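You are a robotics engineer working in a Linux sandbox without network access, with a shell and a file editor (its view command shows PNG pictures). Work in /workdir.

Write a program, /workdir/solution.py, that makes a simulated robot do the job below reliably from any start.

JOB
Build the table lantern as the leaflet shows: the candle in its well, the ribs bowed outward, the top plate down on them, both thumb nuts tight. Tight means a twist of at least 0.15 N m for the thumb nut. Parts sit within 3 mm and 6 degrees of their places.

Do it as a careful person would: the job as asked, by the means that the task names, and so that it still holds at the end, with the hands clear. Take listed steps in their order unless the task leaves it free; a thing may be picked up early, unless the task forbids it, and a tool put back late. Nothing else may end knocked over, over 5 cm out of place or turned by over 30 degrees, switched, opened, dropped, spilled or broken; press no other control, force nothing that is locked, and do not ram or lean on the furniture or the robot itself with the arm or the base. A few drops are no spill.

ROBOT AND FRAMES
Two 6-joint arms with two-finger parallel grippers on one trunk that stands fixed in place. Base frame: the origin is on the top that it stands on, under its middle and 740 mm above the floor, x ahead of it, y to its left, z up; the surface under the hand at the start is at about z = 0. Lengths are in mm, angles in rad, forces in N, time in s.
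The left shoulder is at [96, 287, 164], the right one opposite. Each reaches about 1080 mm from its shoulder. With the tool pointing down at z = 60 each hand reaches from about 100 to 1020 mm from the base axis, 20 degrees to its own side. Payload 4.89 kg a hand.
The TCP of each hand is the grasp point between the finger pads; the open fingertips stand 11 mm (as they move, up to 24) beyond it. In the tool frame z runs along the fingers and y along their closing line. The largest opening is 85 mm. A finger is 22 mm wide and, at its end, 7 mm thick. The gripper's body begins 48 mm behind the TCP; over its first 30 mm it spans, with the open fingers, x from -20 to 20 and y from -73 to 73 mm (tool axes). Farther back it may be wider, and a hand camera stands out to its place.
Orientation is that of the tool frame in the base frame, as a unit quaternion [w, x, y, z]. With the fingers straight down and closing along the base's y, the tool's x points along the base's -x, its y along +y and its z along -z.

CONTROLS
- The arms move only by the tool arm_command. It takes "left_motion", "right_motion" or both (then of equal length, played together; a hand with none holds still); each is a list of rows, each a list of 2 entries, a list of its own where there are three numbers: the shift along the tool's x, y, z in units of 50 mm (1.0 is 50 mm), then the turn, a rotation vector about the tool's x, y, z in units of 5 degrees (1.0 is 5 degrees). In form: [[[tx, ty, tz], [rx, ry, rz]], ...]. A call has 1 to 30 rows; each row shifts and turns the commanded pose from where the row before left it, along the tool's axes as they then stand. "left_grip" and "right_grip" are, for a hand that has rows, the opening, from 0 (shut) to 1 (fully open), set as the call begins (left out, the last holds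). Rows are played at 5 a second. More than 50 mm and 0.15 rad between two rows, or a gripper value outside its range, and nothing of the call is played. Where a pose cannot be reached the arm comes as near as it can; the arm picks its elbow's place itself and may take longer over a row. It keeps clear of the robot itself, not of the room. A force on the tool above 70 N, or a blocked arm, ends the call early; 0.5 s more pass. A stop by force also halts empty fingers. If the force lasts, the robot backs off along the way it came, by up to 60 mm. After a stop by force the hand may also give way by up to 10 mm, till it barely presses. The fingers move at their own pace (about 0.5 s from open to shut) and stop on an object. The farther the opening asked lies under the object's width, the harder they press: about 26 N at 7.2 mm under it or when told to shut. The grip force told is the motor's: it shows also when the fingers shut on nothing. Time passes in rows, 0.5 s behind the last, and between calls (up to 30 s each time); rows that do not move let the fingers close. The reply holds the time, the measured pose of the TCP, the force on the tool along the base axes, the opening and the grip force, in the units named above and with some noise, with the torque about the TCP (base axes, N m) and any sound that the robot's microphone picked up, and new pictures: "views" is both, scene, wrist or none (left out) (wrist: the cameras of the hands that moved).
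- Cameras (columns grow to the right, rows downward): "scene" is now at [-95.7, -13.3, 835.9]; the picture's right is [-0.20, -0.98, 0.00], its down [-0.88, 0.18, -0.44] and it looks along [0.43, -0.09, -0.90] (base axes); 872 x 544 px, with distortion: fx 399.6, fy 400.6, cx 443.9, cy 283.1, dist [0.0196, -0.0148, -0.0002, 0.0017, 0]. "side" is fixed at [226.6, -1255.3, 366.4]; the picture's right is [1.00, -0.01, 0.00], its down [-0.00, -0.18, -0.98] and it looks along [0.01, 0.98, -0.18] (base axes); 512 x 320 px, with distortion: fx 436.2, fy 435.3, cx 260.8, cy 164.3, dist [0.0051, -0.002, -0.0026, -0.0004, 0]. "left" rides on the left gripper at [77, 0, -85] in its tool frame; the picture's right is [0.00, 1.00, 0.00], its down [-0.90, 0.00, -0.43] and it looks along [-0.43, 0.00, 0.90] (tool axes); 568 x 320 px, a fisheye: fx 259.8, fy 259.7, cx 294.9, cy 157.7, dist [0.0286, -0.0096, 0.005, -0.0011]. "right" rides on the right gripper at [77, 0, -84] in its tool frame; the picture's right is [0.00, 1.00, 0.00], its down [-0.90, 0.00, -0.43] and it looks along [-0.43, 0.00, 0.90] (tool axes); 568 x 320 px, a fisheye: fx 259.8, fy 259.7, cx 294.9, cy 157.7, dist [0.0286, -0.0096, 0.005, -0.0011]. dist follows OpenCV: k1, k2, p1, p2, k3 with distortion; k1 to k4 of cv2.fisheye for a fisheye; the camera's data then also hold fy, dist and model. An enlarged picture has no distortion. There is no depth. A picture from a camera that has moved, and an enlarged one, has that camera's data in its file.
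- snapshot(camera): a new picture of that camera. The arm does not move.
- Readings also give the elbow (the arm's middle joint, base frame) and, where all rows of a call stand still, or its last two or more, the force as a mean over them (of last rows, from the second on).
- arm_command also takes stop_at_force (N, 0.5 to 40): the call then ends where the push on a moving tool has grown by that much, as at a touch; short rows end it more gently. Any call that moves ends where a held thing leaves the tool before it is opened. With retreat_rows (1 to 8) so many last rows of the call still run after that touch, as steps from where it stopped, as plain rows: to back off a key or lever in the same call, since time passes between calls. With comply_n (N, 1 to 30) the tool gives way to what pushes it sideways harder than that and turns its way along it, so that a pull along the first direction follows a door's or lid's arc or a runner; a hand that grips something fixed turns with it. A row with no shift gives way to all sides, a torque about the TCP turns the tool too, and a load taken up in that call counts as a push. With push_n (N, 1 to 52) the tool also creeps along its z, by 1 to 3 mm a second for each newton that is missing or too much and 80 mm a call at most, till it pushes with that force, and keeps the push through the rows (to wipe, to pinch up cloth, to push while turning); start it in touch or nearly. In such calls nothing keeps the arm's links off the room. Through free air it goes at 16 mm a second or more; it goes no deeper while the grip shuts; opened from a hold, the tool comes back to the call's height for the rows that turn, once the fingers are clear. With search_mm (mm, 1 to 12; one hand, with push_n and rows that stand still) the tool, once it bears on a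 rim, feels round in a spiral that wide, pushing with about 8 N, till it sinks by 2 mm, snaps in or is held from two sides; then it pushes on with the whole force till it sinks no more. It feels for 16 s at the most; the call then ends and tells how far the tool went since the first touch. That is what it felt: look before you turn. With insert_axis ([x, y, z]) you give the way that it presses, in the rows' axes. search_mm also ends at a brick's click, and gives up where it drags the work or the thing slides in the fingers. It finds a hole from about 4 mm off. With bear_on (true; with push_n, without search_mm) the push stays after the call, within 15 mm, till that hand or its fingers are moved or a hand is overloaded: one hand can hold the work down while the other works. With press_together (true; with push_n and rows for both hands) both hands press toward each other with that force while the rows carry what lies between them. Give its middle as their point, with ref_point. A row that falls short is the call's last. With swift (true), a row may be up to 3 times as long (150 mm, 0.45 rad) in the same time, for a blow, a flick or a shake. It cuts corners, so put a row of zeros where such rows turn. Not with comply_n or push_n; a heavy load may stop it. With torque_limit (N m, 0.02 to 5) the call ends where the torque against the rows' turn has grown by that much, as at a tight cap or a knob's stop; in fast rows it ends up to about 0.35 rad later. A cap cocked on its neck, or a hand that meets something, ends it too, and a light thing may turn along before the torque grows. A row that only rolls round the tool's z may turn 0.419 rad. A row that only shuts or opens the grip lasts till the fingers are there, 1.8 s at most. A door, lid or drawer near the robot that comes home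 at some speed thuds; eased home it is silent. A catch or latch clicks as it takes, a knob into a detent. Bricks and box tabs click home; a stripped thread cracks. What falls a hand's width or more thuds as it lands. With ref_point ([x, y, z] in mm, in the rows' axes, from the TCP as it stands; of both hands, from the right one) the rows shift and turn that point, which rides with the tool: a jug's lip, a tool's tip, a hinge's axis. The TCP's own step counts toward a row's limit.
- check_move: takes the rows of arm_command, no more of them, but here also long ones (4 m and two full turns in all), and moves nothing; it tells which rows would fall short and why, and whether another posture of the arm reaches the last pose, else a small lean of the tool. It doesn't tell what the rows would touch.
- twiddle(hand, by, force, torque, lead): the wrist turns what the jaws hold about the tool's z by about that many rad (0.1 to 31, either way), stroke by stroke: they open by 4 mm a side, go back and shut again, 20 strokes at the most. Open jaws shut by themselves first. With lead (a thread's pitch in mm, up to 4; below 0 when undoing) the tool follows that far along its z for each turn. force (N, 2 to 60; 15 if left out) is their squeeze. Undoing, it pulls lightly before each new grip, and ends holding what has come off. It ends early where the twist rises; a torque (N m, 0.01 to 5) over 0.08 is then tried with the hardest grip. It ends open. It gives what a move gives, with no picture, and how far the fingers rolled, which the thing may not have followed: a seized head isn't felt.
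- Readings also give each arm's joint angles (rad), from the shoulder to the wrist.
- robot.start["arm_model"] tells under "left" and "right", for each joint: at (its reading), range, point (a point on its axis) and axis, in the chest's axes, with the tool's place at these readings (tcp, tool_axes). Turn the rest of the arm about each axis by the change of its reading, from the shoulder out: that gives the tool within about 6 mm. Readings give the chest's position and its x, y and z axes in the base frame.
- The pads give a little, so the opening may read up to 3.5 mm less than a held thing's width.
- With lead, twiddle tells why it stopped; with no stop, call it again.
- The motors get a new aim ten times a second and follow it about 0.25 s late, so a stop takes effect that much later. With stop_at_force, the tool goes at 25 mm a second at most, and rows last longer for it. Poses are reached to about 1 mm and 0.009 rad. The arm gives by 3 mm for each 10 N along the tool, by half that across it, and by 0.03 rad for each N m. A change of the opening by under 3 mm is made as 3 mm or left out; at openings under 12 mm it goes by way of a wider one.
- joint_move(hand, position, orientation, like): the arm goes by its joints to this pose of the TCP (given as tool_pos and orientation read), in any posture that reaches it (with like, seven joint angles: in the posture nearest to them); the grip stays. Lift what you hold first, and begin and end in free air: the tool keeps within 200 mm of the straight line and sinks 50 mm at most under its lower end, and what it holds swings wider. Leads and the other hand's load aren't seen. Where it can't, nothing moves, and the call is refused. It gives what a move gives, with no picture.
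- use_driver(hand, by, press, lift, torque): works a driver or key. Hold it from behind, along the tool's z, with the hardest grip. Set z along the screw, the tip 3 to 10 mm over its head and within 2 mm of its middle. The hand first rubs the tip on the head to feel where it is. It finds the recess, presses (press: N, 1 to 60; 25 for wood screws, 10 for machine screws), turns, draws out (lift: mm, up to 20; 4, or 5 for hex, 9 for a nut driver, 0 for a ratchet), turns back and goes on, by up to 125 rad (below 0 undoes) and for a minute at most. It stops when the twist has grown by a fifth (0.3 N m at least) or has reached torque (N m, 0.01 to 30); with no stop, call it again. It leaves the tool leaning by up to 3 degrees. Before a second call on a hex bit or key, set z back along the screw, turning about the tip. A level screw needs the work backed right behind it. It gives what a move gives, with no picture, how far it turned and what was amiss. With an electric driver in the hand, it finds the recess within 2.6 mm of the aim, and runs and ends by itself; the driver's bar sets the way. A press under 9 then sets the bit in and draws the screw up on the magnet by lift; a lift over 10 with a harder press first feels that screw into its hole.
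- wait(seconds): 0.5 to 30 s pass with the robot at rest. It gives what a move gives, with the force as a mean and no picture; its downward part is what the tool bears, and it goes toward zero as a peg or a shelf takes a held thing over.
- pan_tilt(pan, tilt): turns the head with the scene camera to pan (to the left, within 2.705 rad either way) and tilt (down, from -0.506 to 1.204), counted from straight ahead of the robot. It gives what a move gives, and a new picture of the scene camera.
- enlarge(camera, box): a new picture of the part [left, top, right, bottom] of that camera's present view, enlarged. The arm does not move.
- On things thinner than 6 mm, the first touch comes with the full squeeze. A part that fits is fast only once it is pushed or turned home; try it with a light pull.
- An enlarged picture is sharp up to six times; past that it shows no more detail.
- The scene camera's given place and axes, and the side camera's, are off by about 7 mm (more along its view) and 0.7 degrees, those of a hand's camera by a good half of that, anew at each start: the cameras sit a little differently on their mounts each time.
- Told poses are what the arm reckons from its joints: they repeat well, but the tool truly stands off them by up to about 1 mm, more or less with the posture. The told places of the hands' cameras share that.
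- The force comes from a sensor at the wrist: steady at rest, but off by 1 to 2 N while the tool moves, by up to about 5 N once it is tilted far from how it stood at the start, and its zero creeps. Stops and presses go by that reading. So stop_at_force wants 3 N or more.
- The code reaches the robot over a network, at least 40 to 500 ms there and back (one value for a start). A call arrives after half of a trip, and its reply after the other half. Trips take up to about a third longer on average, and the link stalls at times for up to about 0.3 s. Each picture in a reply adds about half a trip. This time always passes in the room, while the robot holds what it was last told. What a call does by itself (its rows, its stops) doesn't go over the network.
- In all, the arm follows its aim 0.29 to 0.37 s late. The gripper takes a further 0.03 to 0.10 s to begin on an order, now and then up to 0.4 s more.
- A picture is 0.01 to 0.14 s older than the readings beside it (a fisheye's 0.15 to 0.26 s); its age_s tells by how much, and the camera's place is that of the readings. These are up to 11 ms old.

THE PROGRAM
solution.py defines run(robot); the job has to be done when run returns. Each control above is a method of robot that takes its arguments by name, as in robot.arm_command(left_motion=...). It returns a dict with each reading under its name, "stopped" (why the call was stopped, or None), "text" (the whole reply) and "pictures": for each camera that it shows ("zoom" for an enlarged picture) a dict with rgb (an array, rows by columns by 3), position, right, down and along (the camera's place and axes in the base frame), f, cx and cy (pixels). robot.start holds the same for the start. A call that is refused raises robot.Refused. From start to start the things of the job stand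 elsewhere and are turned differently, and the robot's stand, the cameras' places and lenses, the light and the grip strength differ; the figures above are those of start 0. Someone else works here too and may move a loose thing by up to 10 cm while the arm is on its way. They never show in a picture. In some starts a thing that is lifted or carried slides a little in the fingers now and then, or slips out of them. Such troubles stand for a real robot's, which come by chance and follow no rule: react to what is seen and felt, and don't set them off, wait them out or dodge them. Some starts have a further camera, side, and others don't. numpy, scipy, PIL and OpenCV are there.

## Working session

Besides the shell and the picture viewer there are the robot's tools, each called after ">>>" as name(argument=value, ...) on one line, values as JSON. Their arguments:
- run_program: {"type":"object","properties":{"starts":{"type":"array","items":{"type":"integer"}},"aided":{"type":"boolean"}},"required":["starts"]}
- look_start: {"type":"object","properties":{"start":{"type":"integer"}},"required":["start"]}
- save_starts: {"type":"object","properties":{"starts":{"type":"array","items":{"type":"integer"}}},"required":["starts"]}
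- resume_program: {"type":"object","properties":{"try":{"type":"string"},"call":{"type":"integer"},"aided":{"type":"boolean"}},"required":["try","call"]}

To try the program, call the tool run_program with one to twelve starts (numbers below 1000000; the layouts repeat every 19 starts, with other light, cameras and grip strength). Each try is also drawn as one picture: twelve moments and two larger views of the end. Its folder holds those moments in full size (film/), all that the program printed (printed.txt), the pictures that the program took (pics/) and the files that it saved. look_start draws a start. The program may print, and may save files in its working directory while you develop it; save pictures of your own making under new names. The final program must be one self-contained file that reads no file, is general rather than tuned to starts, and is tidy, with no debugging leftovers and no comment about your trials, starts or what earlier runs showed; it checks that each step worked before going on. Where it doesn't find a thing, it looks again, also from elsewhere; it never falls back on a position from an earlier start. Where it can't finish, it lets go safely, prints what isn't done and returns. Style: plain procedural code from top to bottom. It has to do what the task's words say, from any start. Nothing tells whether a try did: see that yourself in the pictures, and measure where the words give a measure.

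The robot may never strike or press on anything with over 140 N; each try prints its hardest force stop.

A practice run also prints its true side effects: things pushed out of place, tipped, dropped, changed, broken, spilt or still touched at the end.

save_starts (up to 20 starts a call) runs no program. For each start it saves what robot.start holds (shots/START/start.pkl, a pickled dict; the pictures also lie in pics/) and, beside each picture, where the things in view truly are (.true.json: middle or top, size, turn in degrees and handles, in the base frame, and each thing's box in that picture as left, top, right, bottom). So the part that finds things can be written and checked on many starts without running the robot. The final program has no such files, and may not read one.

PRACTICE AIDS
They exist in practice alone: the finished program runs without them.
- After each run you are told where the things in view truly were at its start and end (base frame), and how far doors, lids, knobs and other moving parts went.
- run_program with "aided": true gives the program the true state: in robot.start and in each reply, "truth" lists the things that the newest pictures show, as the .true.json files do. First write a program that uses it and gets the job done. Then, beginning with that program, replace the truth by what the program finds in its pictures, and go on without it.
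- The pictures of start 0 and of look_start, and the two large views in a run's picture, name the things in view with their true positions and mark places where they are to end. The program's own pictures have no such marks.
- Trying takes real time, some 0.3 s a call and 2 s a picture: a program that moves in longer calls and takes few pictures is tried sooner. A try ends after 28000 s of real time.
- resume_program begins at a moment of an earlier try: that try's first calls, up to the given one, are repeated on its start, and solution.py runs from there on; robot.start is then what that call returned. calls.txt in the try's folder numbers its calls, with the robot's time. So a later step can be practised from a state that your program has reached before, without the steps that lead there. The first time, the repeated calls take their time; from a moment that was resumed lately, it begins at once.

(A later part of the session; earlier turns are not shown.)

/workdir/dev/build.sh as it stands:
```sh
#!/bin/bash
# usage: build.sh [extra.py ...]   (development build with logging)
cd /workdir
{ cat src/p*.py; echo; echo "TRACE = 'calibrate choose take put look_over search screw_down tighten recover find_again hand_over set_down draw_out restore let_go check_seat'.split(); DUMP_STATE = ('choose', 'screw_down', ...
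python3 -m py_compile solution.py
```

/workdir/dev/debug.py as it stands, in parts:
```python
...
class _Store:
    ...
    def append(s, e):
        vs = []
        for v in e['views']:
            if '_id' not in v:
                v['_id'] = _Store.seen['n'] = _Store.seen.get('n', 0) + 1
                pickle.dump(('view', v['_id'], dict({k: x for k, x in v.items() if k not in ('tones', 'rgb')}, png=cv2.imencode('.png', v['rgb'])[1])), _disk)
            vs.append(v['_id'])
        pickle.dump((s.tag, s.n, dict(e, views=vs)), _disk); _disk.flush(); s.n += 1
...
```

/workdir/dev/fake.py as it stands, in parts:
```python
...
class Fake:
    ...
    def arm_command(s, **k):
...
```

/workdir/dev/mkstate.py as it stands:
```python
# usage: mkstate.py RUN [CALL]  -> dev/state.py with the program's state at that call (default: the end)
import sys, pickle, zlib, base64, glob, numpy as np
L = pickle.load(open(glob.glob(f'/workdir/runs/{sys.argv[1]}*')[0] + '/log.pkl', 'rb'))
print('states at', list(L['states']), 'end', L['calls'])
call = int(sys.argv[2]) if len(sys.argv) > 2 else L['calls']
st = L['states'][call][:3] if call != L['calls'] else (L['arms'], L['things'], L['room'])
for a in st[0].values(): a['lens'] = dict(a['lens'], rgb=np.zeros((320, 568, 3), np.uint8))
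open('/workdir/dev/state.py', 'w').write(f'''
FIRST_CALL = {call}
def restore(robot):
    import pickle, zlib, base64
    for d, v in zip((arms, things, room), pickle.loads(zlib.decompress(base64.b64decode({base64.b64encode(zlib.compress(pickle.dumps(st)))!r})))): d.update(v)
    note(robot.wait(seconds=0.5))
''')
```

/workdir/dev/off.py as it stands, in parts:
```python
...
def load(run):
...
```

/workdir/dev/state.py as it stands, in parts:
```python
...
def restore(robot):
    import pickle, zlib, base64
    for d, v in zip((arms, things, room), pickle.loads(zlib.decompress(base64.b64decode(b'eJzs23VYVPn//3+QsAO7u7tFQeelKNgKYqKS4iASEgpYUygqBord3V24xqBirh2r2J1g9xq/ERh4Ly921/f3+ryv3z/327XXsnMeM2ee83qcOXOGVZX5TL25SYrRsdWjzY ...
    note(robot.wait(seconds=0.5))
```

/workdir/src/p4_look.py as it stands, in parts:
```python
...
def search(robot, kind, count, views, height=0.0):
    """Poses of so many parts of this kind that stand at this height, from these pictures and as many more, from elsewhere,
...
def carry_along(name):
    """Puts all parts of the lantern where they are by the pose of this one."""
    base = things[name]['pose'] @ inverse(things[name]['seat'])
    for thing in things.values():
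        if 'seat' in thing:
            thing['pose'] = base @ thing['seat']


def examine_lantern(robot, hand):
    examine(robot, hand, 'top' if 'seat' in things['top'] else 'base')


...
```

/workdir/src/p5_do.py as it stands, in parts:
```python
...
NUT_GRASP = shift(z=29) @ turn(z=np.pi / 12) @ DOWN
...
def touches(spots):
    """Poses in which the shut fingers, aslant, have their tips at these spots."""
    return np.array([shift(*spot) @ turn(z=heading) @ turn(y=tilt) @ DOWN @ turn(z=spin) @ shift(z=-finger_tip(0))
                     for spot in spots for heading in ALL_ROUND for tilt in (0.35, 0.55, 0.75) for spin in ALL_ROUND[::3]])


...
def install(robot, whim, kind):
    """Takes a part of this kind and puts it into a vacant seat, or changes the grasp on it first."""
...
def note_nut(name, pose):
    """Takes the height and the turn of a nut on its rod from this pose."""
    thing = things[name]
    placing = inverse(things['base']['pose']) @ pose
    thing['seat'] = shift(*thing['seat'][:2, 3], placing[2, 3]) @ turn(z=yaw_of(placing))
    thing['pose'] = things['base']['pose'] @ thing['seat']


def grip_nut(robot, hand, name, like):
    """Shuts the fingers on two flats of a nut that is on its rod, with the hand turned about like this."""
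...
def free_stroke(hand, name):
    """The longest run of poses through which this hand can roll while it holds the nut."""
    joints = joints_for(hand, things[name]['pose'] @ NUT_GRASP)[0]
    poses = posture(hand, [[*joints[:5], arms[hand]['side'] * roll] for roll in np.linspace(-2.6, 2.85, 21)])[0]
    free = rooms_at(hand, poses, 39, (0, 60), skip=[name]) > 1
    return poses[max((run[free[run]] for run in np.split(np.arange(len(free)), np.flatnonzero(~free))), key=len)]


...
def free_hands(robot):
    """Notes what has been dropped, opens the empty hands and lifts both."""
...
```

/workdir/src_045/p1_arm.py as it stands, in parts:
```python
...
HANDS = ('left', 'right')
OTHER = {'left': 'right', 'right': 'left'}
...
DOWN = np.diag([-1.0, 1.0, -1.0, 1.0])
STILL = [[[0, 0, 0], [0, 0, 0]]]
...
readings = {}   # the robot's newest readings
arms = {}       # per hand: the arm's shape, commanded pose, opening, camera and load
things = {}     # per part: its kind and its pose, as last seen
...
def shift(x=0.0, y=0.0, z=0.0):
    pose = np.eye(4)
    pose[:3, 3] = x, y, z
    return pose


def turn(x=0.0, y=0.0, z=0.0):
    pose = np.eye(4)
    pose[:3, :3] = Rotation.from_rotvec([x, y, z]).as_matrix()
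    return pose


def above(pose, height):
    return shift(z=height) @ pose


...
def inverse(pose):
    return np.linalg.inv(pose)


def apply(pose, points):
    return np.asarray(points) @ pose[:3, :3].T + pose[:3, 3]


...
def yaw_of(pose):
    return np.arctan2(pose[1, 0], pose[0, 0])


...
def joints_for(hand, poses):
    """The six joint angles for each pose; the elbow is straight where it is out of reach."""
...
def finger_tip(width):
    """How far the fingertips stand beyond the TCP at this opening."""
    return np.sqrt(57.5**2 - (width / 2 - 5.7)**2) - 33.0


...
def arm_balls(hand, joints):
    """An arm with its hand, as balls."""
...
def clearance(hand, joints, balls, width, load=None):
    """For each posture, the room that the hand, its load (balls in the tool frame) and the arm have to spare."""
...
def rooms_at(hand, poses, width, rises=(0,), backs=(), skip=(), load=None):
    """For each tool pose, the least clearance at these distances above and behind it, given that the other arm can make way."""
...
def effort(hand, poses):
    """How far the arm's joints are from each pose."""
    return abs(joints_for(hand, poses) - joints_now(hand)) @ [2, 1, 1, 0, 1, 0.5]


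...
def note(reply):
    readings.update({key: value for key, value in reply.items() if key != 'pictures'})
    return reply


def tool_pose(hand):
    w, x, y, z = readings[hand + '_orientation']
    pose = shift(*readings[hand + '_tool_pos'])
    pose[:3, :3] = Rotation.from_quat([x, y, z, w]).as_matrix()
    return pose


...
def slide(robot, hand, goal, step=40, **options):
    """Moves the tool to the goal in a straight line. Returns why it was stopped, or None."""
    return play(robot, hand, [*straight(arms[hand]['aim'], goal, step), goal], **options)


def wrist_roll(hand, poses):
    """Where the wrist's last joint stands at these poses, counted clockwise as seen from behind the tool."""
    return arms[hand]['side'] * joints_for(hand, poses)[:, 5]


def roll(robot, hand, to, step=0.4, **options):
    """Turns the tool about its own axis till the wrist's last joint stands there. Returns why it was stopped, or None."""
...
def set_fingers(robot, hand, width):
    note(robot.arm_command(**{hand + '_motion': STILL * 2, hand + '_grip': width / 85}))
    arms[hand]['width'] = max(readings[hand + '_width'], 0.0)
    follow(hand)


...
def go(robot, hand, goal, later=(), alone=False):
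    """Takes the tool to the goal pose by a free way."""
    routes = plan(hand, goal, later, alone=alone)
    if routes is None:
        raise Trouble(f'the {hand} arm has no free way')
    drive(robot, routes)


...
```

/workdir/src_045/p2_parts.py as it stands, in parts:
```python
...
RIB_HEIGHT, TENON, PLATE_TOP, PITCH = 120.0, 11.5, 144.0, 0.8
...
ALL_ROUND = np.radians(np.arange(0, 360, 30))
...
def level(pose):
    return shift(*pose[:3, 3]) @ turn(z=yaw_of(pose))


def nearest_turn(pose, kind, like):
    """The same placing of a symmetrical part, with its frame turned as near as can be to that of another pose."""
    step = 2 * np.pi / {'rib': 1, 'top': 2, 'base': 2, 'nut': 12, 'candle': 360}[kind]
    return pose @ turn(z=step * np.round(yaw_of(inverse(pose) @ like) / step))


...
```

```bash
cd /workdir; cat > dev/t28.py <<'EOF'
import sys,pickle,glob,numpy as np,re
for d in sorted(sum([glob.glob(f'/workdir/runs/{r}*') for r in sys.argv[1:]],[])):
    try: L=pickle.load(open(d+'/log.pkl','rb'))
    except Exception as e: continue
    if not L.get('truth'): continue
    log=open(d+'/log.txt').read().split('\n')
    tw=[re.search(r'rolled: ([-\d.]+)\|strokes: (\d+)',l).groups() for l in log if ' twiddle' in l and 'rolled' in l]
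    for c in sorted(L['truth'],reverse=True):
        t=L['truth'][c]; top=[x for x in t if x['name']=='top plate']; nuts=sorted([x for x in t if x['name']=='thumb nut'],key=lambda x:x['centre'][1]); base=[x for x in t if 'base' in x['name']]
        if top and len(nuts)==2:
            print(d[-12:],c,L['calls'],[int((n['yaw']-top[0]['yaw'])%360) for n in nuts],[n['centre'][2] for n in nuts],[int((b['yaw']-top[0]['yaw'])%360) for b in base],tw); break
EOF
python3 dev/t28.py 040 041 042 043 044 045 046; ls runs/046_start159; python3 - <<'EOF'
import pickle
L=pickle.load(open('/workdir/runs/046_start159/log.pkl','rb'))
c=max(L['truth']); print(L['truth'][c][:12])
EOF
```

```text
040_start128 394 394 [179, 321] [156.0, 206.0] [0] []
041_start129 514 514 [185, 0] [151.0, 151.0] [180] [('0.506', '2'), ('0.454', '2')]
041_start130 595 595 [139, 316] [151.0, 151.0] [0] [('0.157', '2'), ('0.506', '2')]
042_start132 518 518 [138, 179] [151.0, 151.0] [179] [('0.314', '2'), ('0.14', '2')]
042_start133 501 501 [20, 47] [151.0, 151.0] [0] [('0.436', '2'), ('0.332', '2')]
042_start134 490 490 [245, 226] [151.0, 151.0] [0] [('0.471', '2'), ('0.785', '2')]
042_start135 502 502 [45, 183] [151.0, 151.0] [359] [('0.489', '2'), ('0.0', '2')]
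042_start136 456 456 [48, 45] [151.0, 151.0] [180] [('0.017', '2'), ('0.314', '2')]
042_start137 516 516 [251, 50] [151.0, 151.0] [0] [('0.157', '2'), ('0.367', '2')]
042_start138 501 501 [2, 229] [151.0, 151.0] [180] [('0.017', '2'), ('0.0', '2')]
042_start139 633 633 [232, 139] [151.0, 151.0] [0] [('0.14', '2'), ('0.227', '2')]
042_start140 476 476 [40, 137] [151.0, 151.0] [0] [('0.227', '2'), ('0.017', '2')]
042_start141 464 464 [215, 198] [151.0, 151.0] [180] [('0.593', '2'), ('0.593', '2')]
042_start142 481 481 [329, 316] [151.0, 151.0] [0] [('0.803', '2'), ('0.646', '2')]
043_start131 258 258 [214, 172] [8.0, 8.0] [96] []
043_start143 37 37 [15, 170] [8.0, 8.0] [287] []
043_start144 39 39 [218, 193] [8.0, 8.0] [161] []
043_start145 39 39 [101, 271] [8.0, 8.0] [252] []
043_start146 40 40 [230, 171] [8.0, 8.0] [144] []
043_start147 41 41 [111, 340] [8.0, 8.0] [150] []
043_start148 37 37 [20, 251] [8.0, 8.0] [181] []
043_start149 39 39 [185, 65] [8.0, 8.0] [48] []
043_start150 39 39 [214, 172] [8.0, 8.0] [96] []
043_start151 39 39 [183, 62] [8.0, 8.0] [252] []
043_start169 41 41 [214, 172] [8.0, 8.0] [96] []
044_start131 665 665 [214, 172] [8.0, 8.0] [96] []
044_start143 479 479 [317, 316] [151.0, 151.0] [180] [('0.244', '2'), ('0.506', '2')]
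044_start144 586 586 [225, 64] [151.0, 151.0] [180] [('0.0', '2'), ('0.244', '2')]
044_start145 601 601 [227, 317] [151.0, 151.0] [180] [('0.017', '2'), ('0.262', '2')]
044_start146 472 472 [290, 182] [151.0, 151.0] [180] [('0.489', '2'), ('0.017', '2')]
044_start147 492 492 [297, 287] [151.0, 151.0] [180] [('0.349', '2'), ('0.14', '2')]
044_start150 482 482 [88, 1] [151.0, 151.0] [0] [('0.75', '2'), ('0.489', '2')]
044_start162 465 465 [197, 45] [151.0, 151.0] [179] [('0.14', '2'), ('0.105', '2')]
044_start163 460 460 [270, 183] [151.0, 151.0] [180] [('0.14', '2'), ('0.14', '2')]
044_start164 510 510 [221, 1] [151.0, 151.0] [180] [('0.593', '2'), ('0.471', '2')]
044_start165 473 473 [271, 136] [151.0, 151.0] [180] [('0.314', '2'), ('0.14', '2')]
044_start166 512 512 [91, 136] [151.0, 151.0] [359] [('0.122', '2'), ('0.122', '2')]
045_start152 805 805 [57, 93] [8.0, 8.0] [30] []
045_start153 1246 1246 [91, 72] [156.0, 15.0] [180] []
045_start154 284 284 [130, 223] [8.0, 8.0] [333] []
045_start155 839 839 [330, 93] [151.0, 151.0] [180] [('0.297', '2'), ('0.122', '2')]
045_start156 88 88 [47, 58] [8.0, 8.0] [48] []
045_start157 300 300 [52, 129] [8.0, 8.0] [286] []
045_start158 413 413 [211, 246] [8.0, 8.0] [354] []
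045_start159 934 934 [217, 84] [10.0, 8.0] [0] []
045_start160 656 656 [356, 48] [151.0, 151.0] [180] [('0.489', '2'), ('0.14', '2')]
045_start161 867 867 [326, 30] [8.0, 8.0] [13] []
045_start167 852 852 [135, 250] [-727.0, 8.0] [180] []
045_start168 408 408 [73, 120] [8.0, 156.0] [0] []
046_start152 996 996 [285, 90] [151.0, 151.0] [0] [('0.122', '2'), ('0.733', '2'), ('0.454', '2')]
046_start153 875 875 [184, 270] [151.0, 151.0] [180] [('0.157', '2'), ('0.157', '2'), ('0.262', '2')]
046_start154 728 728 [169, 274] [151.0, 151.0] [0] [('0.157', '2'), ('0.157', '2'), ('0.105', '2')]
046_start156 782 782 [262, 150] [28.0, 156.0] [0] []
046_start157 926 926 [306, 299] [8.0, 13.0] [180] []
046_start158 766 766 [274, 290] [151.0, 151.0] [0] [('1.501', '2'), ('1.501', '3'), ('1.501', '2'), ('0.489', '2'), ('0.768', '2'), ('0.593', '2')]
046_start159 743 743 [2, 181] [151.0, 151.0] [0] [('0.611', '2'), ('0.14', '2'), ('0.628', '2')]
046_start161 1119 1119 [47, 0] [13.0, 156.0] [0] []
046_start168 1076 1076 [90, 111] [156.0, 8.0] [0] []
046_start170 789 789 [4, 358] [156.0, 8.0] [180] []
046_start171 671 671 [244, 320] [151.0, 151.0] [0] [('0.401', '2'), ('0.017', '2'), ('0.087', '2')]
046_start172 653 653 [94, 0] [151.0, 151.0] [180] [('0.14', '2'), ('0.14', '2'), ('0.14', '2')]
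calls.txt
film
film.png
log.pkl
log.stream
log.txt
pics
printed.txt
solution.py
[{'name': 'lantern base', 'centre': [274.0, 80.0, 78.0], 'size': [164.0, 142.0, 156.0], 'yaw': -34.0, 'tilt': 0, 'foot_top_z': [0.0, 156.0]}, {'name': 'electric candle', 'centre': [275.0, 80.0, 41.0], 'size': [38.0, 38.0, 69.0], 'yaw': 128.0, 'tilt': 0, 'foot_top_z': [6.0, 75.0]}, {'name': 'lantern rib', 'centre': [305.0, 125.0, 75.0], 'size': [41.0, 6.0, 137.0], 'yaw': 56.0, 'tilt': 0, 'foot_top_z': [7.0, 144.0]}, {'name': 'lantern rib', 'centre': [251.0, 129.0, 75.0], 'size': [41.0, 6.0, 137.0], 'yaw': 115.0, 'tilt': 0, 'foot_top_z': [6.0, 143.0]}, {'name': 'lantern rib', 'centre': [329.0, 76.0, 75.0], 'size': [41.0, 6.0, 137.0], 'yaw': -4.0, 'tilt': 0, 'foot_top_z': [6.0, 144.0]}, {'name': 'lantern rib', 'centre': [243.0, 35.0, 75.0], 'size': [41.0, 6.0, 137.0], 'yaw': -124.0, 'tilt': 0, 'foot_top_z': [6.0, 143.0]}, {'name': 'lantern rib', 'centre': [220.0, 84.0, 75.0], 'size': [41.0, 6.0, 137.0], 'yaw': 176.0, 'tilt': 0, 'foot_top_z': [6.0, 143.0]}, {'name': 'lantern rib', 'centre': [298.0, 31.0, 75.0], 'size': [41.0, 6.0, 137.0], 'yaw': -64.0, 'tilt': 0, 'foot_top_z': [6.0, 143.0]}, {'name': 'top plate', 'centre': [274.0, 80.0, 162.0], 'size': [152.0, 132.0, 48.0], 'yaw': -34.0, 'tilt': 0, 'foot_top_z': [138.0, 186.0]}, {'name': 'thumb nut', 'centre': [230.0, 111.0, 151.0], 'size': [26.0, 26.0, 15.0], 'yaw': 147.0, 'tilt': 0, 'foot_top_z': [144.0, 159.0]}, {'name': 'thumb nut', 'centre': [319.0, 49.0, 151.0], 'size': [26.0, 26.0, 15.0], 'yaw': -32.0, 'tilt': 0, 'foot_top_z': [144.0, 159.0]}, {'name': 'leaflet', 'centre': [605.0, 56.0, 133.0], 'size': [420.0, 193.0, 265.0], 'yaw': -87.0, 'tilt': 0, 'foot_top_z': [0.0, 265.0]}]
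```

```bash
cd /workdir; python3 dev/mkstate.py 046_start159 | cut -c1-600; head -60 runs/046_start159/log.txt | cut -c1-160 | tail -22
```

```text
states at [39, 52, 102, 108, 128, 133, 154, 171, 186, 200, 226, 253, 279, 305, 332, 357, 382, 411, 423, 439, 465, 477, 495, 512, 516, 520, 535, 561, 618, 682, 699, 721] end 743
  39   52 search  candle 1 [14] 0.00
  39   52  spot#6 candle 14
  39   52    cand 0.93+0.48=1.89 (563.1 388.8 0.0|0.0 t0.0) 
  39   52  -> [(563.1 388.8 0.0|0.0 t0.0)]
  39   52 search  nut 2 [14] 0.00
  39   52  spot#7 nut 14
  39   52    cand 0.89+0.39=1.67 (421.4 325.6 0.0|-3.0 t0.0) 
  39   52    cand 0.84+0.68=2.20 (358.8 321.1 0.0|1.0 t0.0) 
  39   52  -> [(358.8 321.1 0.0|1.0 t0.0) (421.4 325.6 0.0|-3.0 t0.0)]
  39   52 choose candle [24] 0
  39   52  -> [left candle (0.0 0.0 40.0|30.0 t0.0)]
  39   52 take  left candle (0.0 0.0 40.0|30.0 t0.0)
  42   72  fit#14 candle 0.96 (563.0 389.4 0.1|0.0 t0.1) [-0.09  0.65  0.15] [-0.05 -0.03  0.  ]
  45   77  play left {'stop_at_force': 10} (563.4 390.0 41.2|30.1 t0.1) short [0.13 0.07 0.86] F [-0.4, -0.1, 0.5] w 54.4 
  47   79   load#15 candle 0.88 (first 0.88) (562.4 389.8 0.4|0.0 t0.2) [-0.47  0.21  0.28] [-0.13  0.09 -0.01] 
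  49   82 put  left (0.0 0.0 6.0|-165.0 t0.0)
  50   86  DROP candle way (366.9 188.4 184.0|-0.0 t0.2)
  52   88  TROUBLE dropped
  52   88 recover 
  55   92  find_again  candle
  55   92   look_over  [367.12 188.35   0.  ] 300 []
  56   94    -> left
```

```bash
cd /workdir; python3 dev/mkstate.py 046_start159 39 >/dev/null; cat > dev/x15.py <<'EOF'

def run(robot):
    restore(robot)
    install(robot, 0, 'nut')
    name = [n for n in things if 'seat' in things[n] and things[n]['kind'] == 'nut'][0]
    thing = things[name]
    def tr(hand):
        r = note(robot.arm_command(**{hand + '_motion': STILL}, views='wrist'))
        t = r['truth']; base = [x for x in t if x['name'] == 'lantern base'][0]['yaw']
        n = sorted([x for x in t if x['name'] == 'thumb nut'], key=lambda x: np.hypot(*(x['centre'] - thing['pose'][:3, 3])[:2]))[0]
        return 'z %s rel %d base %d' % (n['foot_top_z'], (n['yaw'] - base) % 360, base)
    strokes = {hand: free_stroke(hand, name) for hand in HANDS}
    hand = max(HANDS, key=lambda hand: len(strokes[hand]) - effort(hand, thing['pose'] @ NUT_GRASP)[0])
    arm, (first, last) = arms[hand], wrist_roll(hand, strokes[hand][[0, -1]])
    set_fingers(robot, hand, 39)
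    go(robot, hand, above(strokes[hand][0], 60), strokes[hand][::2])
    examine_lantern(robot, hand)
    print('start', tr(hand), last - first)
    stops = 0
    for _ in range(16):
        grip_nut(robot, hand, name, arm['aim'])
        hold, near = inverse(tool_pose(hand)) @ thing['pose'], thing['pose'][2, 3] < PLATE_TOP + 1.7
        stopped = roll(robot, hand, last, 0.15 if near else 0.3, push_n=3 if near else 6, torque_limit=0.1)
        print('%.1f' % thing['pose'][2, 3], 'rolled %.2f' % (wrist_roll(hand, arm['aim'])[0] - first), bool(stopped), tr(hand))
        note_nut(name, tool_pose(hand) @ hold)
        if stopped and near:
            for deg in (3, 3, 3, 3, -3, -3, -3, -3, -3, -3):
                r = note(robot.arm_command(**{hand + '_motion': [[[0, 0, 0], [0, 0, deg / 5]]] + STILL * 3}))
                print('   ', deg, r[hand + '_wrist_torque'][2], tr(hand))
            break
        set_fingers(robot, hand, 39)
        slide(robot, hand, above(arm['aim'], 2))
        roll(robot, hand, first)
EOF
dev/build.sh dev/state.py dev/x15.py
```

```text
(no output)
```

>>> resume_program(try="046_start159", call=39, aided=true)

```text
start 159: the program ran to its end; ended at 254 s after 114 calls; force stops 0; side effects: ln nut0 is still touched; picture: runs/050_start159/film.png
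truly, at the start (base frame, mm): lantern base middle [272.0, 78.0, 78.0], turned -34.0 degrees; electric candle middle [563.0, 390.0, 35.0], turned -177.0 degrees; lantern rib middle [320.0, 226.0, 75.0], turned 90.0 degrees; lantern rib middle [365.0, 226.0, 75.0], turned 90.0 degrees; lantern rib middle [410.0, 226.0, 75.0], turned 90.0 degrees; lantern rib middle [320.0, -127.0, 75.0], turned -90.0 degrees; lantern rib middle [365.0, -127.0, 75.0], turned -90.0 degrees; lantern rib middle [410.0, -127.0, 75.0], turned -90.0 degrees; top plate middle [464.0, -337.0, 24.0], turned -52.0 degrees; thumb nut middle [358.0, 322.0, 8.0], turned 111.0 degrees; thumb nut middle [420.0, 328.0, 8.0], turned 50.0 degrees; leaflet middle [605.0, 56.0, 133.0], turned -87.0 degrees; axle cap middle [390.0, -470.0, 9.0], turned -90.0 degrees
truly, at the end (base frame, mm): lantern base middle [276.0, 84.0, 78.0], turned -29.0 degrees; electric candle middle [563.0, 390.0, 35.0], turned -177.0 degrees; lantern rib middle [320.0, 226.0, 75.0], turned 90.0 degrees; lantern rib middle [365.0, 226.0, 75.0], turned 90.0 degrees; lantern rib middle [410.0, 226.0, 75.0], turned 90.0 degrees; lantern rib middle [320.0, -127.0, 75.0], turned -90.0 degrees; lantern rib middle [365.0, -127.0, 75.0], turned -90.0 degrees; lantern rib middle [410.0, -127.0, 75.0], turned -90.0 degrees; top plate middle [464.0, -337.0, 24.0], turned -52.0 degrees; thumb nut middle [229.0, 111.0, 151.0], turned 78.0 degrees; thumb nut middle [420.0, 328.0, 8.0], turned 50.0 degrees; leaflet middle [605.0, 56.0, 133.0], turned -87.0 degrees
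start z [149.0, 164.0] rel 89 base -33 5.45
149.2 rolled 5.45 False z [148.0, 163.0] rel 146 base -34
148.3 rolled 5.45 False z [147.0, 162.0] rel 206 base -34
147.5 rolled 5.45 False z [147.0, 162.0] rel 266 base -34
146.7 rolled 5.45 False z [146.0, 161.0] rel 326 base -34
146.3 rolled 5.45 False z [145.0, 160.0] rel 27 base -34
145.3 rolled 5.45 False z [145.0, 160.0] rel 86 base -34
145.0 rolled 5.45 False z [144.0, 159.0] rel 146 base -34
144.1 rolled 0.92 True z [144.0, 159.0] rel 105 base -33
    3 0.08 z [144.0, 159.0] rel 105 base -36
    3 0.07 z [144.0, 159.0] rel 105 base -39
    3 0.06 z [144.0, 159.0] rel 105 base -42
    3 0.05 z [144.0, 159.0] rel 105 base -45
    -3 -0.05 z [144.0, 159.0] rel 105 base -42
    -3 -0.05 z [144.0, 159.0] rel 105 base -39
    -3 -0.06 z [144.0, 159.0] rel 106 base -37
    -3 -0.04 z [144.0, 159.0] rel 106 base -34
    -3 -0.02 z [144.0, 159.0] rel 107 base -32
    -3 -0.03 z [144.0, 159.0] rel 107 base -29
```

```bash
cd /workdir; python3 dev/mkstate.py 050_start159 | cut -c1-200; cat > dev/x16.py <<'EOF'

def run(robot):
    restore(robot)
    name = [n for n in things if 'seat' in things[n] and things[n]['kind'] == 'nut'][0]
    thing = things[name]
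    hand = min(HANDS, key=lambda h: np.linalg.norm(arms[h]['aim'][:3, 3] - thing['pose'][:3, 3])); other = OTHER[hand]
    arm = arms[hand]; arm['aim'] = tool_pose(hand)
    set_fingers(robot, hand, 39)
    slide(robot, hand, above(arm['aim'], 60), 15)
    things['base']['pose'] = shift(276, 84, 0) @ nearest_turn(turn(z=np.radians(-29)), 'base', things['base']['pose']); carry_along('base')
    examine_lantern(robot, hand)
    nut, top = thing['pose'], things['base']['pose']
    side = -np.sign((inverse(top) @ nut)[0, 3])
    rests = touches(apply(top, [[28 * side, 52, 18], [28 * side, -52, 18]]))
    grips = np.array([level(nut) @ turn(z=-yaw) @ NUT_GRASP for yaw in ALL_ROUND])
    options = []
    for hand in HANDS:
        other = OTHER[hand]
        alone = rooms_at(other, above(rests, 4), 0, (25, 200))
        free, alone = rests[alone > 3], alone[alone > 3]
        if not len(free): continue
        joints, rolls = joints_for(other, above(free, 25)), wrist_roll(hand, grips)
        spare = np.array([clearance(other, joints, arm_balls(hand, posture), 0) for posture in joints_for(hand, grips)])
        spare = np.min([np.roll(spare, -step, 0) for step in range(-1, 5)], axis=0)
        spare[(rolls < -2.7) | (rolls > 1.1) | (rooms_at(hand, grips, 39, (3, 60), skip=[name]) < 0)] = -1
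        for rest, gap, gaps in zip(free, alone, spare.T):
            if gaps.max() > 0: options.append((min(gaps.max(), 35) + min(gap, 20) - 15 * rest[2, 2], hand, grips[gaps.argmax()], rest))
    _, hand, grip, rest = max(options, key=lambda o: o[0]); other = OTHER[hand]
    set_fingers(robot, hand, 39); set_fingers(robot, other, 0)
    go(robot, hand, above(grip, 60), [grip]); examine_lantern(robot, hand)
    go(robot, other, above(rest, 25), alone=True)
    slide(robot, other, above(rest, -8), 2, stop_at_force=5)
    slide(robot, other, above(arms[other]['aim'], -5), 1)
    def step(deg):
        r = note(robot.arm_command(**{hand + '_motion': [[[0, 0, 0], [0, 0, deg / 5]]] + STILL * 3}, views='wrist'))
        t = r['truth']; base = [x for x in t if x['name'] == 'lantern base'][0]['yaw']
        n = sorted([x for x in t if x['name'] == 'thumb nut'], key=lambda x: np.hypot(*(x['centre'] - thing['pose'][:3, 3])[:2]))[0]
        return '%.0f:%.2f r%d b%d' % (np.degrees(yaw_of(tool_pose(hand))), r[hand + '_wrist_torque'][2], (n['yaw'] - base) % 360, base)
    for deg, count in ((-3, 6), (2, 24), (-2, 14), (3, 14)):
        print('before', step(0), end=' ')
        grip_nut(robot, hand, name, grip)
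        print(deg, step(0), *[step(deg) for _ in range(count)], sep=' | ')
        arms[hand]['aim'] = tool_pose(hand)
        set_fingers(robot, hand, 39)
        slide(robot, hand, above(arms[hand]['aim'], 60), 15)
EOF
dev/build.sh dev/state.py dev/x16.py; tail -3 runs/050_start159/calls.txt | cut -c1-200
```

```text
states at [40] end 153
151 251.0 s arm_command
152 252.6 s arm_command
153 253.5 s arm_command
```

>>> resume_program(try="050_start159", call=153, aided=true)

```text
start 159: the program ran to its end; ended at 416 s after 101 calls; force stops 0; side effects: ln base is still touched; picture: runs/051_start159/film.png
truly, at the start (base frame, mm): lantern base middle [272.0, 78.0, 78.0], turned -34.0 degrees; electric candle middle [563.0, 390.0, 35.0], turned -177.0 degrees; lantern rib middle [320.0, 226.0, 75.0], turned 90.0 degrees; lantern rib middle [365.0, 226.0, 75.0], turned 90.0 degrees; lantern rib middle [410.0, 226.0, 75.0], turned 90.0 degrees; lantern rib middle [320.0, -127.0, 75.0], turned -90.0 degrees; lantern rib middle [365.0, -127.0, 75.0], turned -90.0 degrees; lantern rib middle [410.0, -127.0, 75.0], turned -90.0 degrees; top plate middle [464.0, -337.0, 24.0], turned -52.0 degrees; thumb nut middle [358.0, 322.0, 8.0], turned 111.0 degrees; thumb nut middle [420.0, 328.0, 8.0], turned 50.0 degrees; leaflet middle [605.0, 56.0, 133.0], turned -87.0 degrees; axle cap middle [390.0, -470.0, 9.0], turned -90.0 degrees
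truly, at the end (base frame, mm): lantern base middle [276.0, 85.0, 78.0], turned -29.0 degrees; electric candle middle [563.0, 390.0, 35.0], turned -177.0 degrees; lantern rib middle [320.0, 226.0, 75.0], turned 90.0 degrees; lantern rib middle [365.0, 226.0, 75.0], turned 90.0 degrees; lantern rib middle [410.0, 226.0, 75.0], turned 90.0 degrees; lantern rib middle [320.0, -127.0, 75.0], turned -90.0 degrees; lantern rib middle [365.0, -127.0, 75.0], turned -90.0 degrees; lantern rib middle [410.0, -127.0, 75.0], turned -90.0 degrees; top plate middle [464.0, -337.0, 24.0], turned -52.0 degrees; thumb nut middle [229.0, 110.0, 151.0], turned 61.0 degrees; thumb nut middle [420.0, 328.0, 8.0], turned 50.0 degrees; leaflet middle [605.0, 56.0, 133.0], turned -87.0 degrees
before 152:0.00 r107 b-29 -3 | 153:0.02 r107 b-29 | 156:-0.06 r110 b-29 | 159:-0.05 r113 b-29 | 162:-0.03 r116 b-29 | 165:0.03 r119 b-29 | 168:-0.02 r122 b-29 | 171:0.00 r125 b-29
before 171:-0.02 r125 b-29 2 | 141:0.03 r125 b-29 | 139:0.03 r123 b-29 | 137:0.02 r121 b-29 | 135:0.03 r119 b-29 | 133:0.06 r117 b-29 | 131:0.06 r115 b-29 | 129:0.05 r113 b-29 | 127:0.09 r111 b-29 | 125:0.10 r109 b-29 | 123:0.11 r107 b-29 | 121:0.13 r105 b-29 | 119:0.15 r103 b-29 | 117:0.13 r102 b-29 | 115:0.17 r100 b-29 | 113:0.17 r98 b-29 | 111:0.20 r96 b-29 | 109:0.20 r94 b-29 | 107:0.21 r92 b-29 | 105:0.20 r91 b-29 | 103:0.22 r89 b-29 | 102:0.28 r89 b-29 | 99:0.24 r89 b-29 | 97:0.21 r89 b-29 | 95:0.18 r89 b-29 | 93:0.19 r89 b-29
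before 93:0.00 r89 b-29 -2 | 164:0.03 r89 b-29 | 166:-0.17 r90 b-29 | 168:-0.15 r91 b-29 | 170:-0.15 r93 b-29 | 172:-0.18 r95 b-29 | 174:-0.16 r97 b-29 | 176:-0.14 r99 b-29 | 178:-0.15 r101 b-29 | -180:-0.11 r103 b-29 | -177:-0.10 r105 b-29 | -176:-0.11 r107 b-29 | -174:-0.09 r109 b-29 | -172:-0.07 r111 b-29 | -170:-0.04 r112 b-28 | -168:-0.03 r115 b-29
before -168:-0.01 r115 b-29 3 | 161:0.01 r115 b-29 | 158:0.09 r112 b-29 | 155:0.11 r109 b-29 | 152:0.13 r106 b-29 | 150:0.14 r103 b-29 | 146:0.16 r100 b-29 | 144:0.19 r98 b-29 | 140:0.19 r95 b-29 | 138:0.20 r93 b-29 | 134:0.21 r90 b-29 | 132:0.26 r90 b-29 | 128:0.23 r90 b-29 | 125:0.19 r90 b-29 | 123:0.16 r90 b-29 | 119:0.14 r90 b-29
```

```bash
cd /workdir; cat > dev/t29.py <<'EOF'
import sys,pickle,glob,numpy as np,re
for d in sorted(sum([glob.glob(f'/workdir/runs/{r}*') for r in sys.argv[1:]],[])):
    try: L=pickle.load(open(d+'/log.pkl','rb'))
    except Exception as e: continue
    if not L.get('truth'): continue
    log=open(d+'/log.txt').read().split('\n')
    sd=[int(l.split()[0]) for l in log if ' screw_down' in l]; ti=[int(l.split()[0]) for l in log if ' tighten' in l]
    if not sd or not ti: continue
    def rel(c, way):
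        for k in sorted(L['truth'],reverse=way<0):
            if (k-c)*way<0: continue
            t=L['truth'][k]; base=[x for x in t if 'base' in x['name']]; nuts=[x for x in t if x['name']=='thumb nut']
            if base and len(nuts)==2:
                b=base[0]; ax=np.array([np.cos(np.radians(b['yaw'])),np.sin(np.radians(b['yaw']))])
                nuts=sorted(nuts,key=lambda n:(np.array(n['centre'][:2])-b['centre'][:2])@ax)
                return np.array([(n['yaw']-b['yaw'])%360 for n in nuts]),[n['foot_top_z'][0] for n in nuts]
    a,za=rel(sd[0],-1); b,_=rel(ti[0],1); c,_=rel(L['calls'],-1)
    print(d[-12:],'put',a.astype(int),za,'down',b.astype(int),'end',c.astype(int),'down-put',((b-a+180)%360-180).astype(int),'end-put',((c-a+180)%360-180).astype(int),'mod45',(c%45).astype(int))
EOF
python3 dev/t29.py 041 042 044 045 046
```

```text
041_start129 put [179  60] [149.0, 149.0] down [221  29] end [180   5] down-put [ 42 -31] end-put [  1 -55] mod45 [0 5]
041_start130 put [119 358] [149.0, 149.0] down [155 344] end [139 316] down-put [ 36 -14] end-put [ 20 -42] mod45 [4 1]
042_start132 put [299  28] [149.0, 149.0] down [  8 339] end [  0 319] down-put [ 69 -49] end-put [ 61 -69] mod45 [0 4]
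042_start133 put [29 61] [149.0, 149.0] down [65 35] end [47 20] down-put [ 36 -26] end-put [ 18 -41] mod45 [ 2 20]
042_start134 put [180 270] [149.0, 149.0] down [224 256] end [226 245] down-put [ 44 -14] end-put [ 46 -25] mod45 [ 1 20]
042_start135 put [151 121] [149.0, 149.0] down [181  88] end [184  46] down-put [ 30 -33] end-put [ 33 -75] mod45 [4 1]
042_start136 put [180 268] [149.0, 149.0] down [249 225] end [228 225] down-put [ 69 -43] end-put [ 48 -43] mod45 [3 0]
042_start137 put [ 30 298] [149.0, 149.0] down [ 62 267] end [ 50 251] down-put [ 32 -31] end-put [ 20 -47] mod45 [ 5 26]
042_start138 put [120  89] [149.0, 149.0] down [188  42] end [182  49] down-put [ 68 -47] end-put [ 62 -40] mod45 [2 4]
042_start139 put [210 181] [149.0, 149.0] down [243 146] end [232 139] down-put [ 33 -35] end-put [ 22 -42] mod45 [7 4]
042_start140 put [122  61] [149.0, 149.0] down [163  44] end [137  40] down-put [ 41 -17] end-put [ 15 -21] mod45 [ 2 40]
042_start141 put [331  61] [149.0, 149.0] down [42 20] end [35 18] down-put [ 71 -41] end-put [ 64 -43] mod45 [35 18]
042_start142 put [300   1] [149.0, 149.0] down [333 344] end [316 329] down-put [ 33 -17] end-put [ 16 -32] mod45 [ 1 14]
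044_start143 put [ 91 180] [149.0, 149.0] down [164 139] end [136 137] down-put [ 73 -41] end-put [ 45 -43] mod45 [1 2]
044_start144 put [  0 300] [149.0, 149.0] down [ 48 255] end [ 45 244] down-put [ 48 -45] end-put [ 45 -56] mod45 [ 0 19]
044_start145 put [359 179] [149.0, 149.0] down [ 44 149] end [ 47 137] down-put [ 45 -30] end-put [ 48 -42] mod45 [2 2]
044_start146 put [60 31] [149.0, 149.0] down [110   1] end [110   2] down-put [ 50 -30] end-put [ 50 -29] mod45 [20  2]
044_start147 put [ 89 150] [149.0, 149.0] down [133 116] end [117 107] down-put [ 44 -34] end-put [ 28 -43] mod45 [27 17]
044_start150 put [359 120] [149.0, 149.0] down [ 38 115] end [ 1 88] down-put [39 -5] end-put [  2 -32] mod45 [ 1 43]
044_start162 put [186  58] [149.0, 149.0] down [241  16] end [226  18] down-put [ 55 -42] end-put [ 40 -40] mod45 [ 1 18]
044_start163 put [25 60] [149.0, 149.0] down [100  18] end [90  3] down-put [ 75 -42] end-put [ 65 -57] mod45 [0 3]
044_start164 put [331 241] [149.0, 149.0] down [ 42 192] end [ 41 181] down-put [ 71 -49] end-put [ 70 -60] mod45 [41  1]
044_start165 put [ 60 359] [149.0, 149.0] down [113 327] end [ 91 316] down-put [ 53 -32] end-put [ 31 -43] mod45 [1 1]
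044_start166 put [ 30 180] [149.0, 149.0] down [ 96 141] end [ 92 137] down-put [ 66 -39] end-put [ 62 -43] mod45 [2 2]
045_start155 put [103 331] [149.0, 149.0] down [168 287] end [150 273] down-put [ 65 -44] end-put [ 47 -58] mod45 [15  3]
045_start160 put [120 299] [149.0, 149.0] down [183 256] end [176 228] down-put [ 63 -43] end-put [ 56 -71] mod45 [41  3]
046_start152 put [ 59 330] [149.0, 149.0] down [ 98 309] end [ 90 285] down-put [ 39 -21] end-put [ 31 -45] mod45 [ 0 15]
046_start153 put [31 61] [149.0, 149.0] down [97 21] end [90  4] down-put [ 66 -40] end-put [ 59 -57] mod45 [0 4]
046_start154 put [239 179] [149.0, 149.0] down [278 176] end [274 169] down-put [39 -3] end-put [ 35 -10] mod45 [ 4 34]
046_start158 put [216 333] [149.0, 149.0] down [279 300] end [274 290] down-put [ 63 -33] end-put [ 58 -43] mod45 [ 4 20]
046_start159 put [150  29] [149.0, 149.0] down [198  14] end [181   2] down-put [ 48 -15] end-put [ 31 -27] mod45 [1 2]
046_start171 put [300 301] [149.0, 149.0] down [322 265] end [320 244] down-put [ 22 -36] end-put [ 20 -57] mod45 [ 5 19]
046_start172 put [120 330] [149.0, 149.0] down [182 286] end [180 274] down-put [ 62 -44] end-put [ 60 -56] mod45 [0 4]
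```

```bash
cd /workdir; python3 dev/mkstate.py 046_start159 682 >/dev/null; cat > dev/x17.py <<'EOF'

def setup(robot, name, spots, tilts=(0.35, 0.55, 0.75, 0.95)):
    for hand in HANDS: set_fingers(robot, hand, 39)
    nut, top = things[name]['pose'], things['top']['pose']
    side = np.sign((inverse(top) @ nut)[0, 3])
    rests = np.array([shift(*spot) @ turn(z=heading) @ turn(y=tilt) @ DOWN @ turn(z=spin) @ shift(z=-finger_tip(0))
                     for spot in apply(top, np.array(spots) * [side, 1, 1]) for heading in ALL_ROUND for tilt in tilts for spin in ALL_ROUND[::3]])
    grips = np.array([level(nut) @ turn(z=-yaw) @ NUT_GRASP for yaw in ALL_ROUND])
    options = []
    for hand in HANDS:
        other = OTHER[hand]
        alone = rooms_at(other, rests, 0, (25, 200))
        free, alone = rests[alone > 5], alone[alone > 5]
        if not len(free): continue
        joints, rolls = joints_for(other, above(free, 12)), wrist_roll(hand, grips)
        spare = np.array([clearance(other, joints, arm_balls(hand, posture), 0) for posture in joints_for(hand, grips)])
        spare = np.min([np.roll(spare, -step, 0) for step in range(-1, 3)], axis=0)
        spare[(rolls < -2.7) | (rolls > 1.8) | (rooms_at(hand, grips, 39, (3, 60), skip=[name]) < 0)] = -100
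        for rest, gap, gaps in zip(free, alone, spare.T):
            options.append((min(gaps.max(), 25) + min(gap, 20) / 2 - 15 * rest[2, 2] - effort(other, rest)[0], hand, grips[gaps.argmax()], rest, gaps.max()))
    _, hand, grip, rest, gap = max(options, key=lambda o: o[0]); other = OTHER[hand]
    print('setup', name, hand, 'gap %.0f' % gap, 'rest', (inverse(top) @ rest @ shift(z=finger_tip(0)))[:3, 3], 'z', (inverse(top) @ rest)[:3, 2], 'x', (inverse(top) @ rest)[:3, 0])
    set_fingers(robot, other, 0)
    go(robot, hand, above(grip, 60), [grip]); examine_lantern(robot, hand)
    go(robot, other, above(rest, 25), alone=True)
    slide(robot, other, above(rest, -8), 2, stop_at_force=5)
    return hand, other, grip

def bear(robot, other, force):
    for _ in range(6):
        f = note(robot.wait(seconds=0.5))[other + '_ft_force'][2]
        if abs(f - force) < 2: break
        slide(robot, other, above(arms[other]['aim'], np.clip((f - force) * 0.2, -4, 4)), 1)
        
def rel(robot, hand, name):
    r = note(robot.arm_command(**{hand + '_motion': STILL}, views='wrist'))
    t = r['truth']; base = [x for x in t if x['name'] == 'lantern base'][0]['yaw']
    n = sorted([x for x in t if x['name'] == 'thumb nut'], key=lambda x: np.hypot(*(x['centre'] - things[name]['pose'][:3, 3])[:2]))[0]
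    return 'r%d b%d' % ((n['yaw'] - base) % 360, base)

def trial(robot, name, hand, other, grip, force, pull, count=10, deg=3):
    bear(robot, other, force)
    grip_nut(robot, hand, name, grip)
    if pull: slide(robot, hand, above(arms[hand]['aim'], pull * 0.3), 1)
    out = []
    for _ in range(count):
        r = note(robot.arm_command(**{hand + '_motion': [[[0, 0, 0], [0, 0, deg / 5]]] + STILL * 3}))
        out.append('%.2f/%.1f' % (r[hand + '_wrist_torque'][2], r[hand + '_width']))
    print('bear', force, 'pull', pull, 'F', r[other + '_ft_force'], r[hand + '_ft_force'][2], *out, rel(robot, hand, name))
    arms[hand]['aim'] = tool_pose(hand)
    set_fingers(robot, hand, 39)
    slide(robot, hand, above(arms[hand]['aim'], 60), 15)

def run(robot):
    restore(robot)
    for name in ('nut 1', 'nut 2'):
        hand, other, grip = setup(robot, name, [[0, 0, 48]])
        print(rel(robot, hand, name))
        for force, pull in ((12, 0), (12, 8), (25, 0), (45, 0), (45, 12)):
            trial(robot, name, hand, other, grip, force, pull)
        slide(robot, other, above(arms[other]['aim'], 40), 10); free_hands(robot)
EOF
dev/build.sh dev/state.py dev/x17.py
```

```text
(no output)
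```

>>> resume_program(try="046_start159", call=682, aided=true)

```text
start 159: the program ran to its end; ended at 1562 s after 162 calls; force stops 0; side effects: none; picture: runs/052_start159/film.png
truly, at the start (base frame, mm): lantern base middle [272.0, 78.0, 78.0], turned -34.0 degrees; electric candle middle [563.0, 390.0, 35.0], turned -177.0 degrees; lantern rib middle [320.0, 226.0, 75.0], turned 90.0 degrees; lantern rib middle [365.0, 226.0, 75.0], turned 90.0 degrees; lantern rib middle [410.0, 226.0, 75.0], turned 90.0 degrees; lantern rib middle [320.0, -127.0, 75.0], turned -90.0 degrees; lantern rib middle [365.0, -127.0, 75.0], turned -90.0 degrees; lantern rib middle [410.0, -127.0, 75.0], turned -90.0 degrees; top plate middle [464.0, -337.0, 24.0], turned -52.0 degrees; thumb nut middle [358.0, 322.0, 8.0], turned 111.0 degrees; thumb nut middle [420.0, 328.0, 8.0], turned 50.0 degrees; leaflet middle [605.0, 56.0, 133.0], turned -87.0 degrees; axle cap middle [390.0, -470.0, 9.0], turned -90.0 degrees
truly, at the end (base frame, mm): lantern base middle [255.0, 78.0, 78.0], turned -47.0 degrees; electric candle middle [256.0, 78.0, 41.0], turned 115.0 degrees; lantern rib middle [295.0, 115.0, 75.0], turned 43.0 degrees; lantern rib middle [243.0, 131.0, 75.0], turned 103.0 degrees; lantern rib middle [308.0, 62.0, 75.0], turned -17.0 degrees; lantern rib middle [216.0, 40.0, 75.0], turned -137.0 degrees; lantern rib middle [203.0, 93.0, 75.0], turned 163.0 degrees; lantern rib middle [268.0, 24.0, 75.0], turned -77.0 degrees; top plate middle [255.0, 77.0, 162.0], turned -47.0 degrees; thumb nut middle [219.0, 117.0, 151.0], turned 58.0 degrees; thumb nut middle [292.0, 38.0, 151.0], turned -54.0 degrees; leaflet middle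 [605.0, 56.0, 133.0], turned -87.0 degrees
setup nut 1 left gap -7 rest [ 0.  0. 48.] z [ 0.61 -0.3  -0.73] x [-0.66  0.32 -0.68]
r186 b-34
bear 12 pull 0 F [2.4, 1.1, 5.1] -0.3 0.18/25.3 0.08/25.3 0.28/25.6 0.20/25.6 0.22/25.6 0.08/25.6 0.23/25.9 0.17/25.9 0.07/25.9 0.07/25.9 r166 b-35
bear 12 pull 8 F [4.1, -0.3, 6.5] -6.6 0.10/25.9 0.09/25.9 0.03/25.9 0.11/25.9 0.08/25.9 0.10/25.9 0.09/25.9 0.13/25.9 0.15/25.9 0.16/25.9 r139 b-36
bear 25 pull 0 F [1.4, -0.6, -0.9] 0.4 0.15/25.6 0.10/25.6 0.03/25.6 0.08/25.6 0.06/25.6 0.10/25.6 0.11/25.6 0.11/25.6 0.09/25.6 0.12/25.6 r120 b-48
bear 45 pull 0 F [-3.3, 1.0, 33.9] 0.5 0.09/25.3 0.14/25.3 0.14/25.3 0.14/25.3 0.14/25.3 0.28/25.3 0.25/25.6 0.23/25.6 0.19/25.9 0.17/25.9 r106 b-48
bear 45 pull 12 F [-3.0, 1.2, 44.0] -4.1 0.17/25.3 0.27/25.6 0.21/25.6 0.18/25.9 0.12/25.9 0.11/25.9 0.09/25.9 0.06/25.6 0.01/25.6 0.10/25.3 r106 b-48
setup nut 2 right gap -8 rest [-0. -0. 48.] z [-0.61  0.3  -0.73] x [ 0.66 -0.32 -0.68]
<run_path>.Trouble: the top is not where it was
```

```bash
cd /workdir; python3 dev/mkstate.py 051_start159 | cut -c1-200; cat > dev/x18.py <<'EOF'

def bear(robot, hand, force):
    for _ in range(8):
        f = note(robot.wait(seconds=0.5))[hand + '_ft_force'][2]
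        if abs(f - force) < 1.5: break
        slide(robot, hand, above(arms[hand]['aim'], np.clip((f - force) * 0.2, -3, 3)), 1)
def rel(robot, hand, name):
    r = note(robot.arm_command(**{hand + '_motion': STILL}, views='wrist'))
    t = r['truth']; base = [x for x in t if x['name'] == 'lantern base'][0]['yaw']
    n = sorted([x for x in t if x['name'] == 'thumb nut'], key=lambda x: np.hypot(*(x['centre'] - things[name]['pose'][:3, 3])[:2]))[0]
    return 'r%d b%d' % ((n['yaw'] - base) % 360, base)
def step(robot, hand, deg, n=4):
    note(robot.arm_command(**{hand + '_motion': [[[0, 0, 0], [0, 0, deg / 5]]] + STILL * 2}))
    arms[hand]['aim'] = arms[hand]['aim'] @ turn(z=np.radians(deg))
    return np.array([note(robot.wait(seconds=0.5))[hand + '_wrist_torque'][2] for _ in range(n)])
def run(robot):
    restore(robot)
    name = [n for n in things if 'seat' in things[n] and things[n]['kind'] == 'nut'][0]
    hand = max(HANDS, key=lambda h: arms[h]['aim'][2, 3]); other = OTHER[hand]
    bear(robot, other, 30)
    grip_nut(robot, hand, name, arms[hand]['aim'])
    print('noise', step(robot, hand, 0, 10))
    for _ in range(4): step(robot, hand, -4, 0)
    for force in (0, 25, 0, -15, 0):
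        bear(robot, hand, force)
        out = [step(robot, hand, d) for d in (3, 3)]; a = rel(robot, hand, name)
        out += [step(robot, hand, d) for d in (-3, -3)]
        print(force, readings[hand + '_ft_force'], *[o for o in out], a, rel(robot, hand, name))
EOF
dev/build.sh dev/state.py dev/x18.py; tail -1 runs/051_start159/calls.txt
```

```text
states at [] end 254
254 415.6 s arm_command
```

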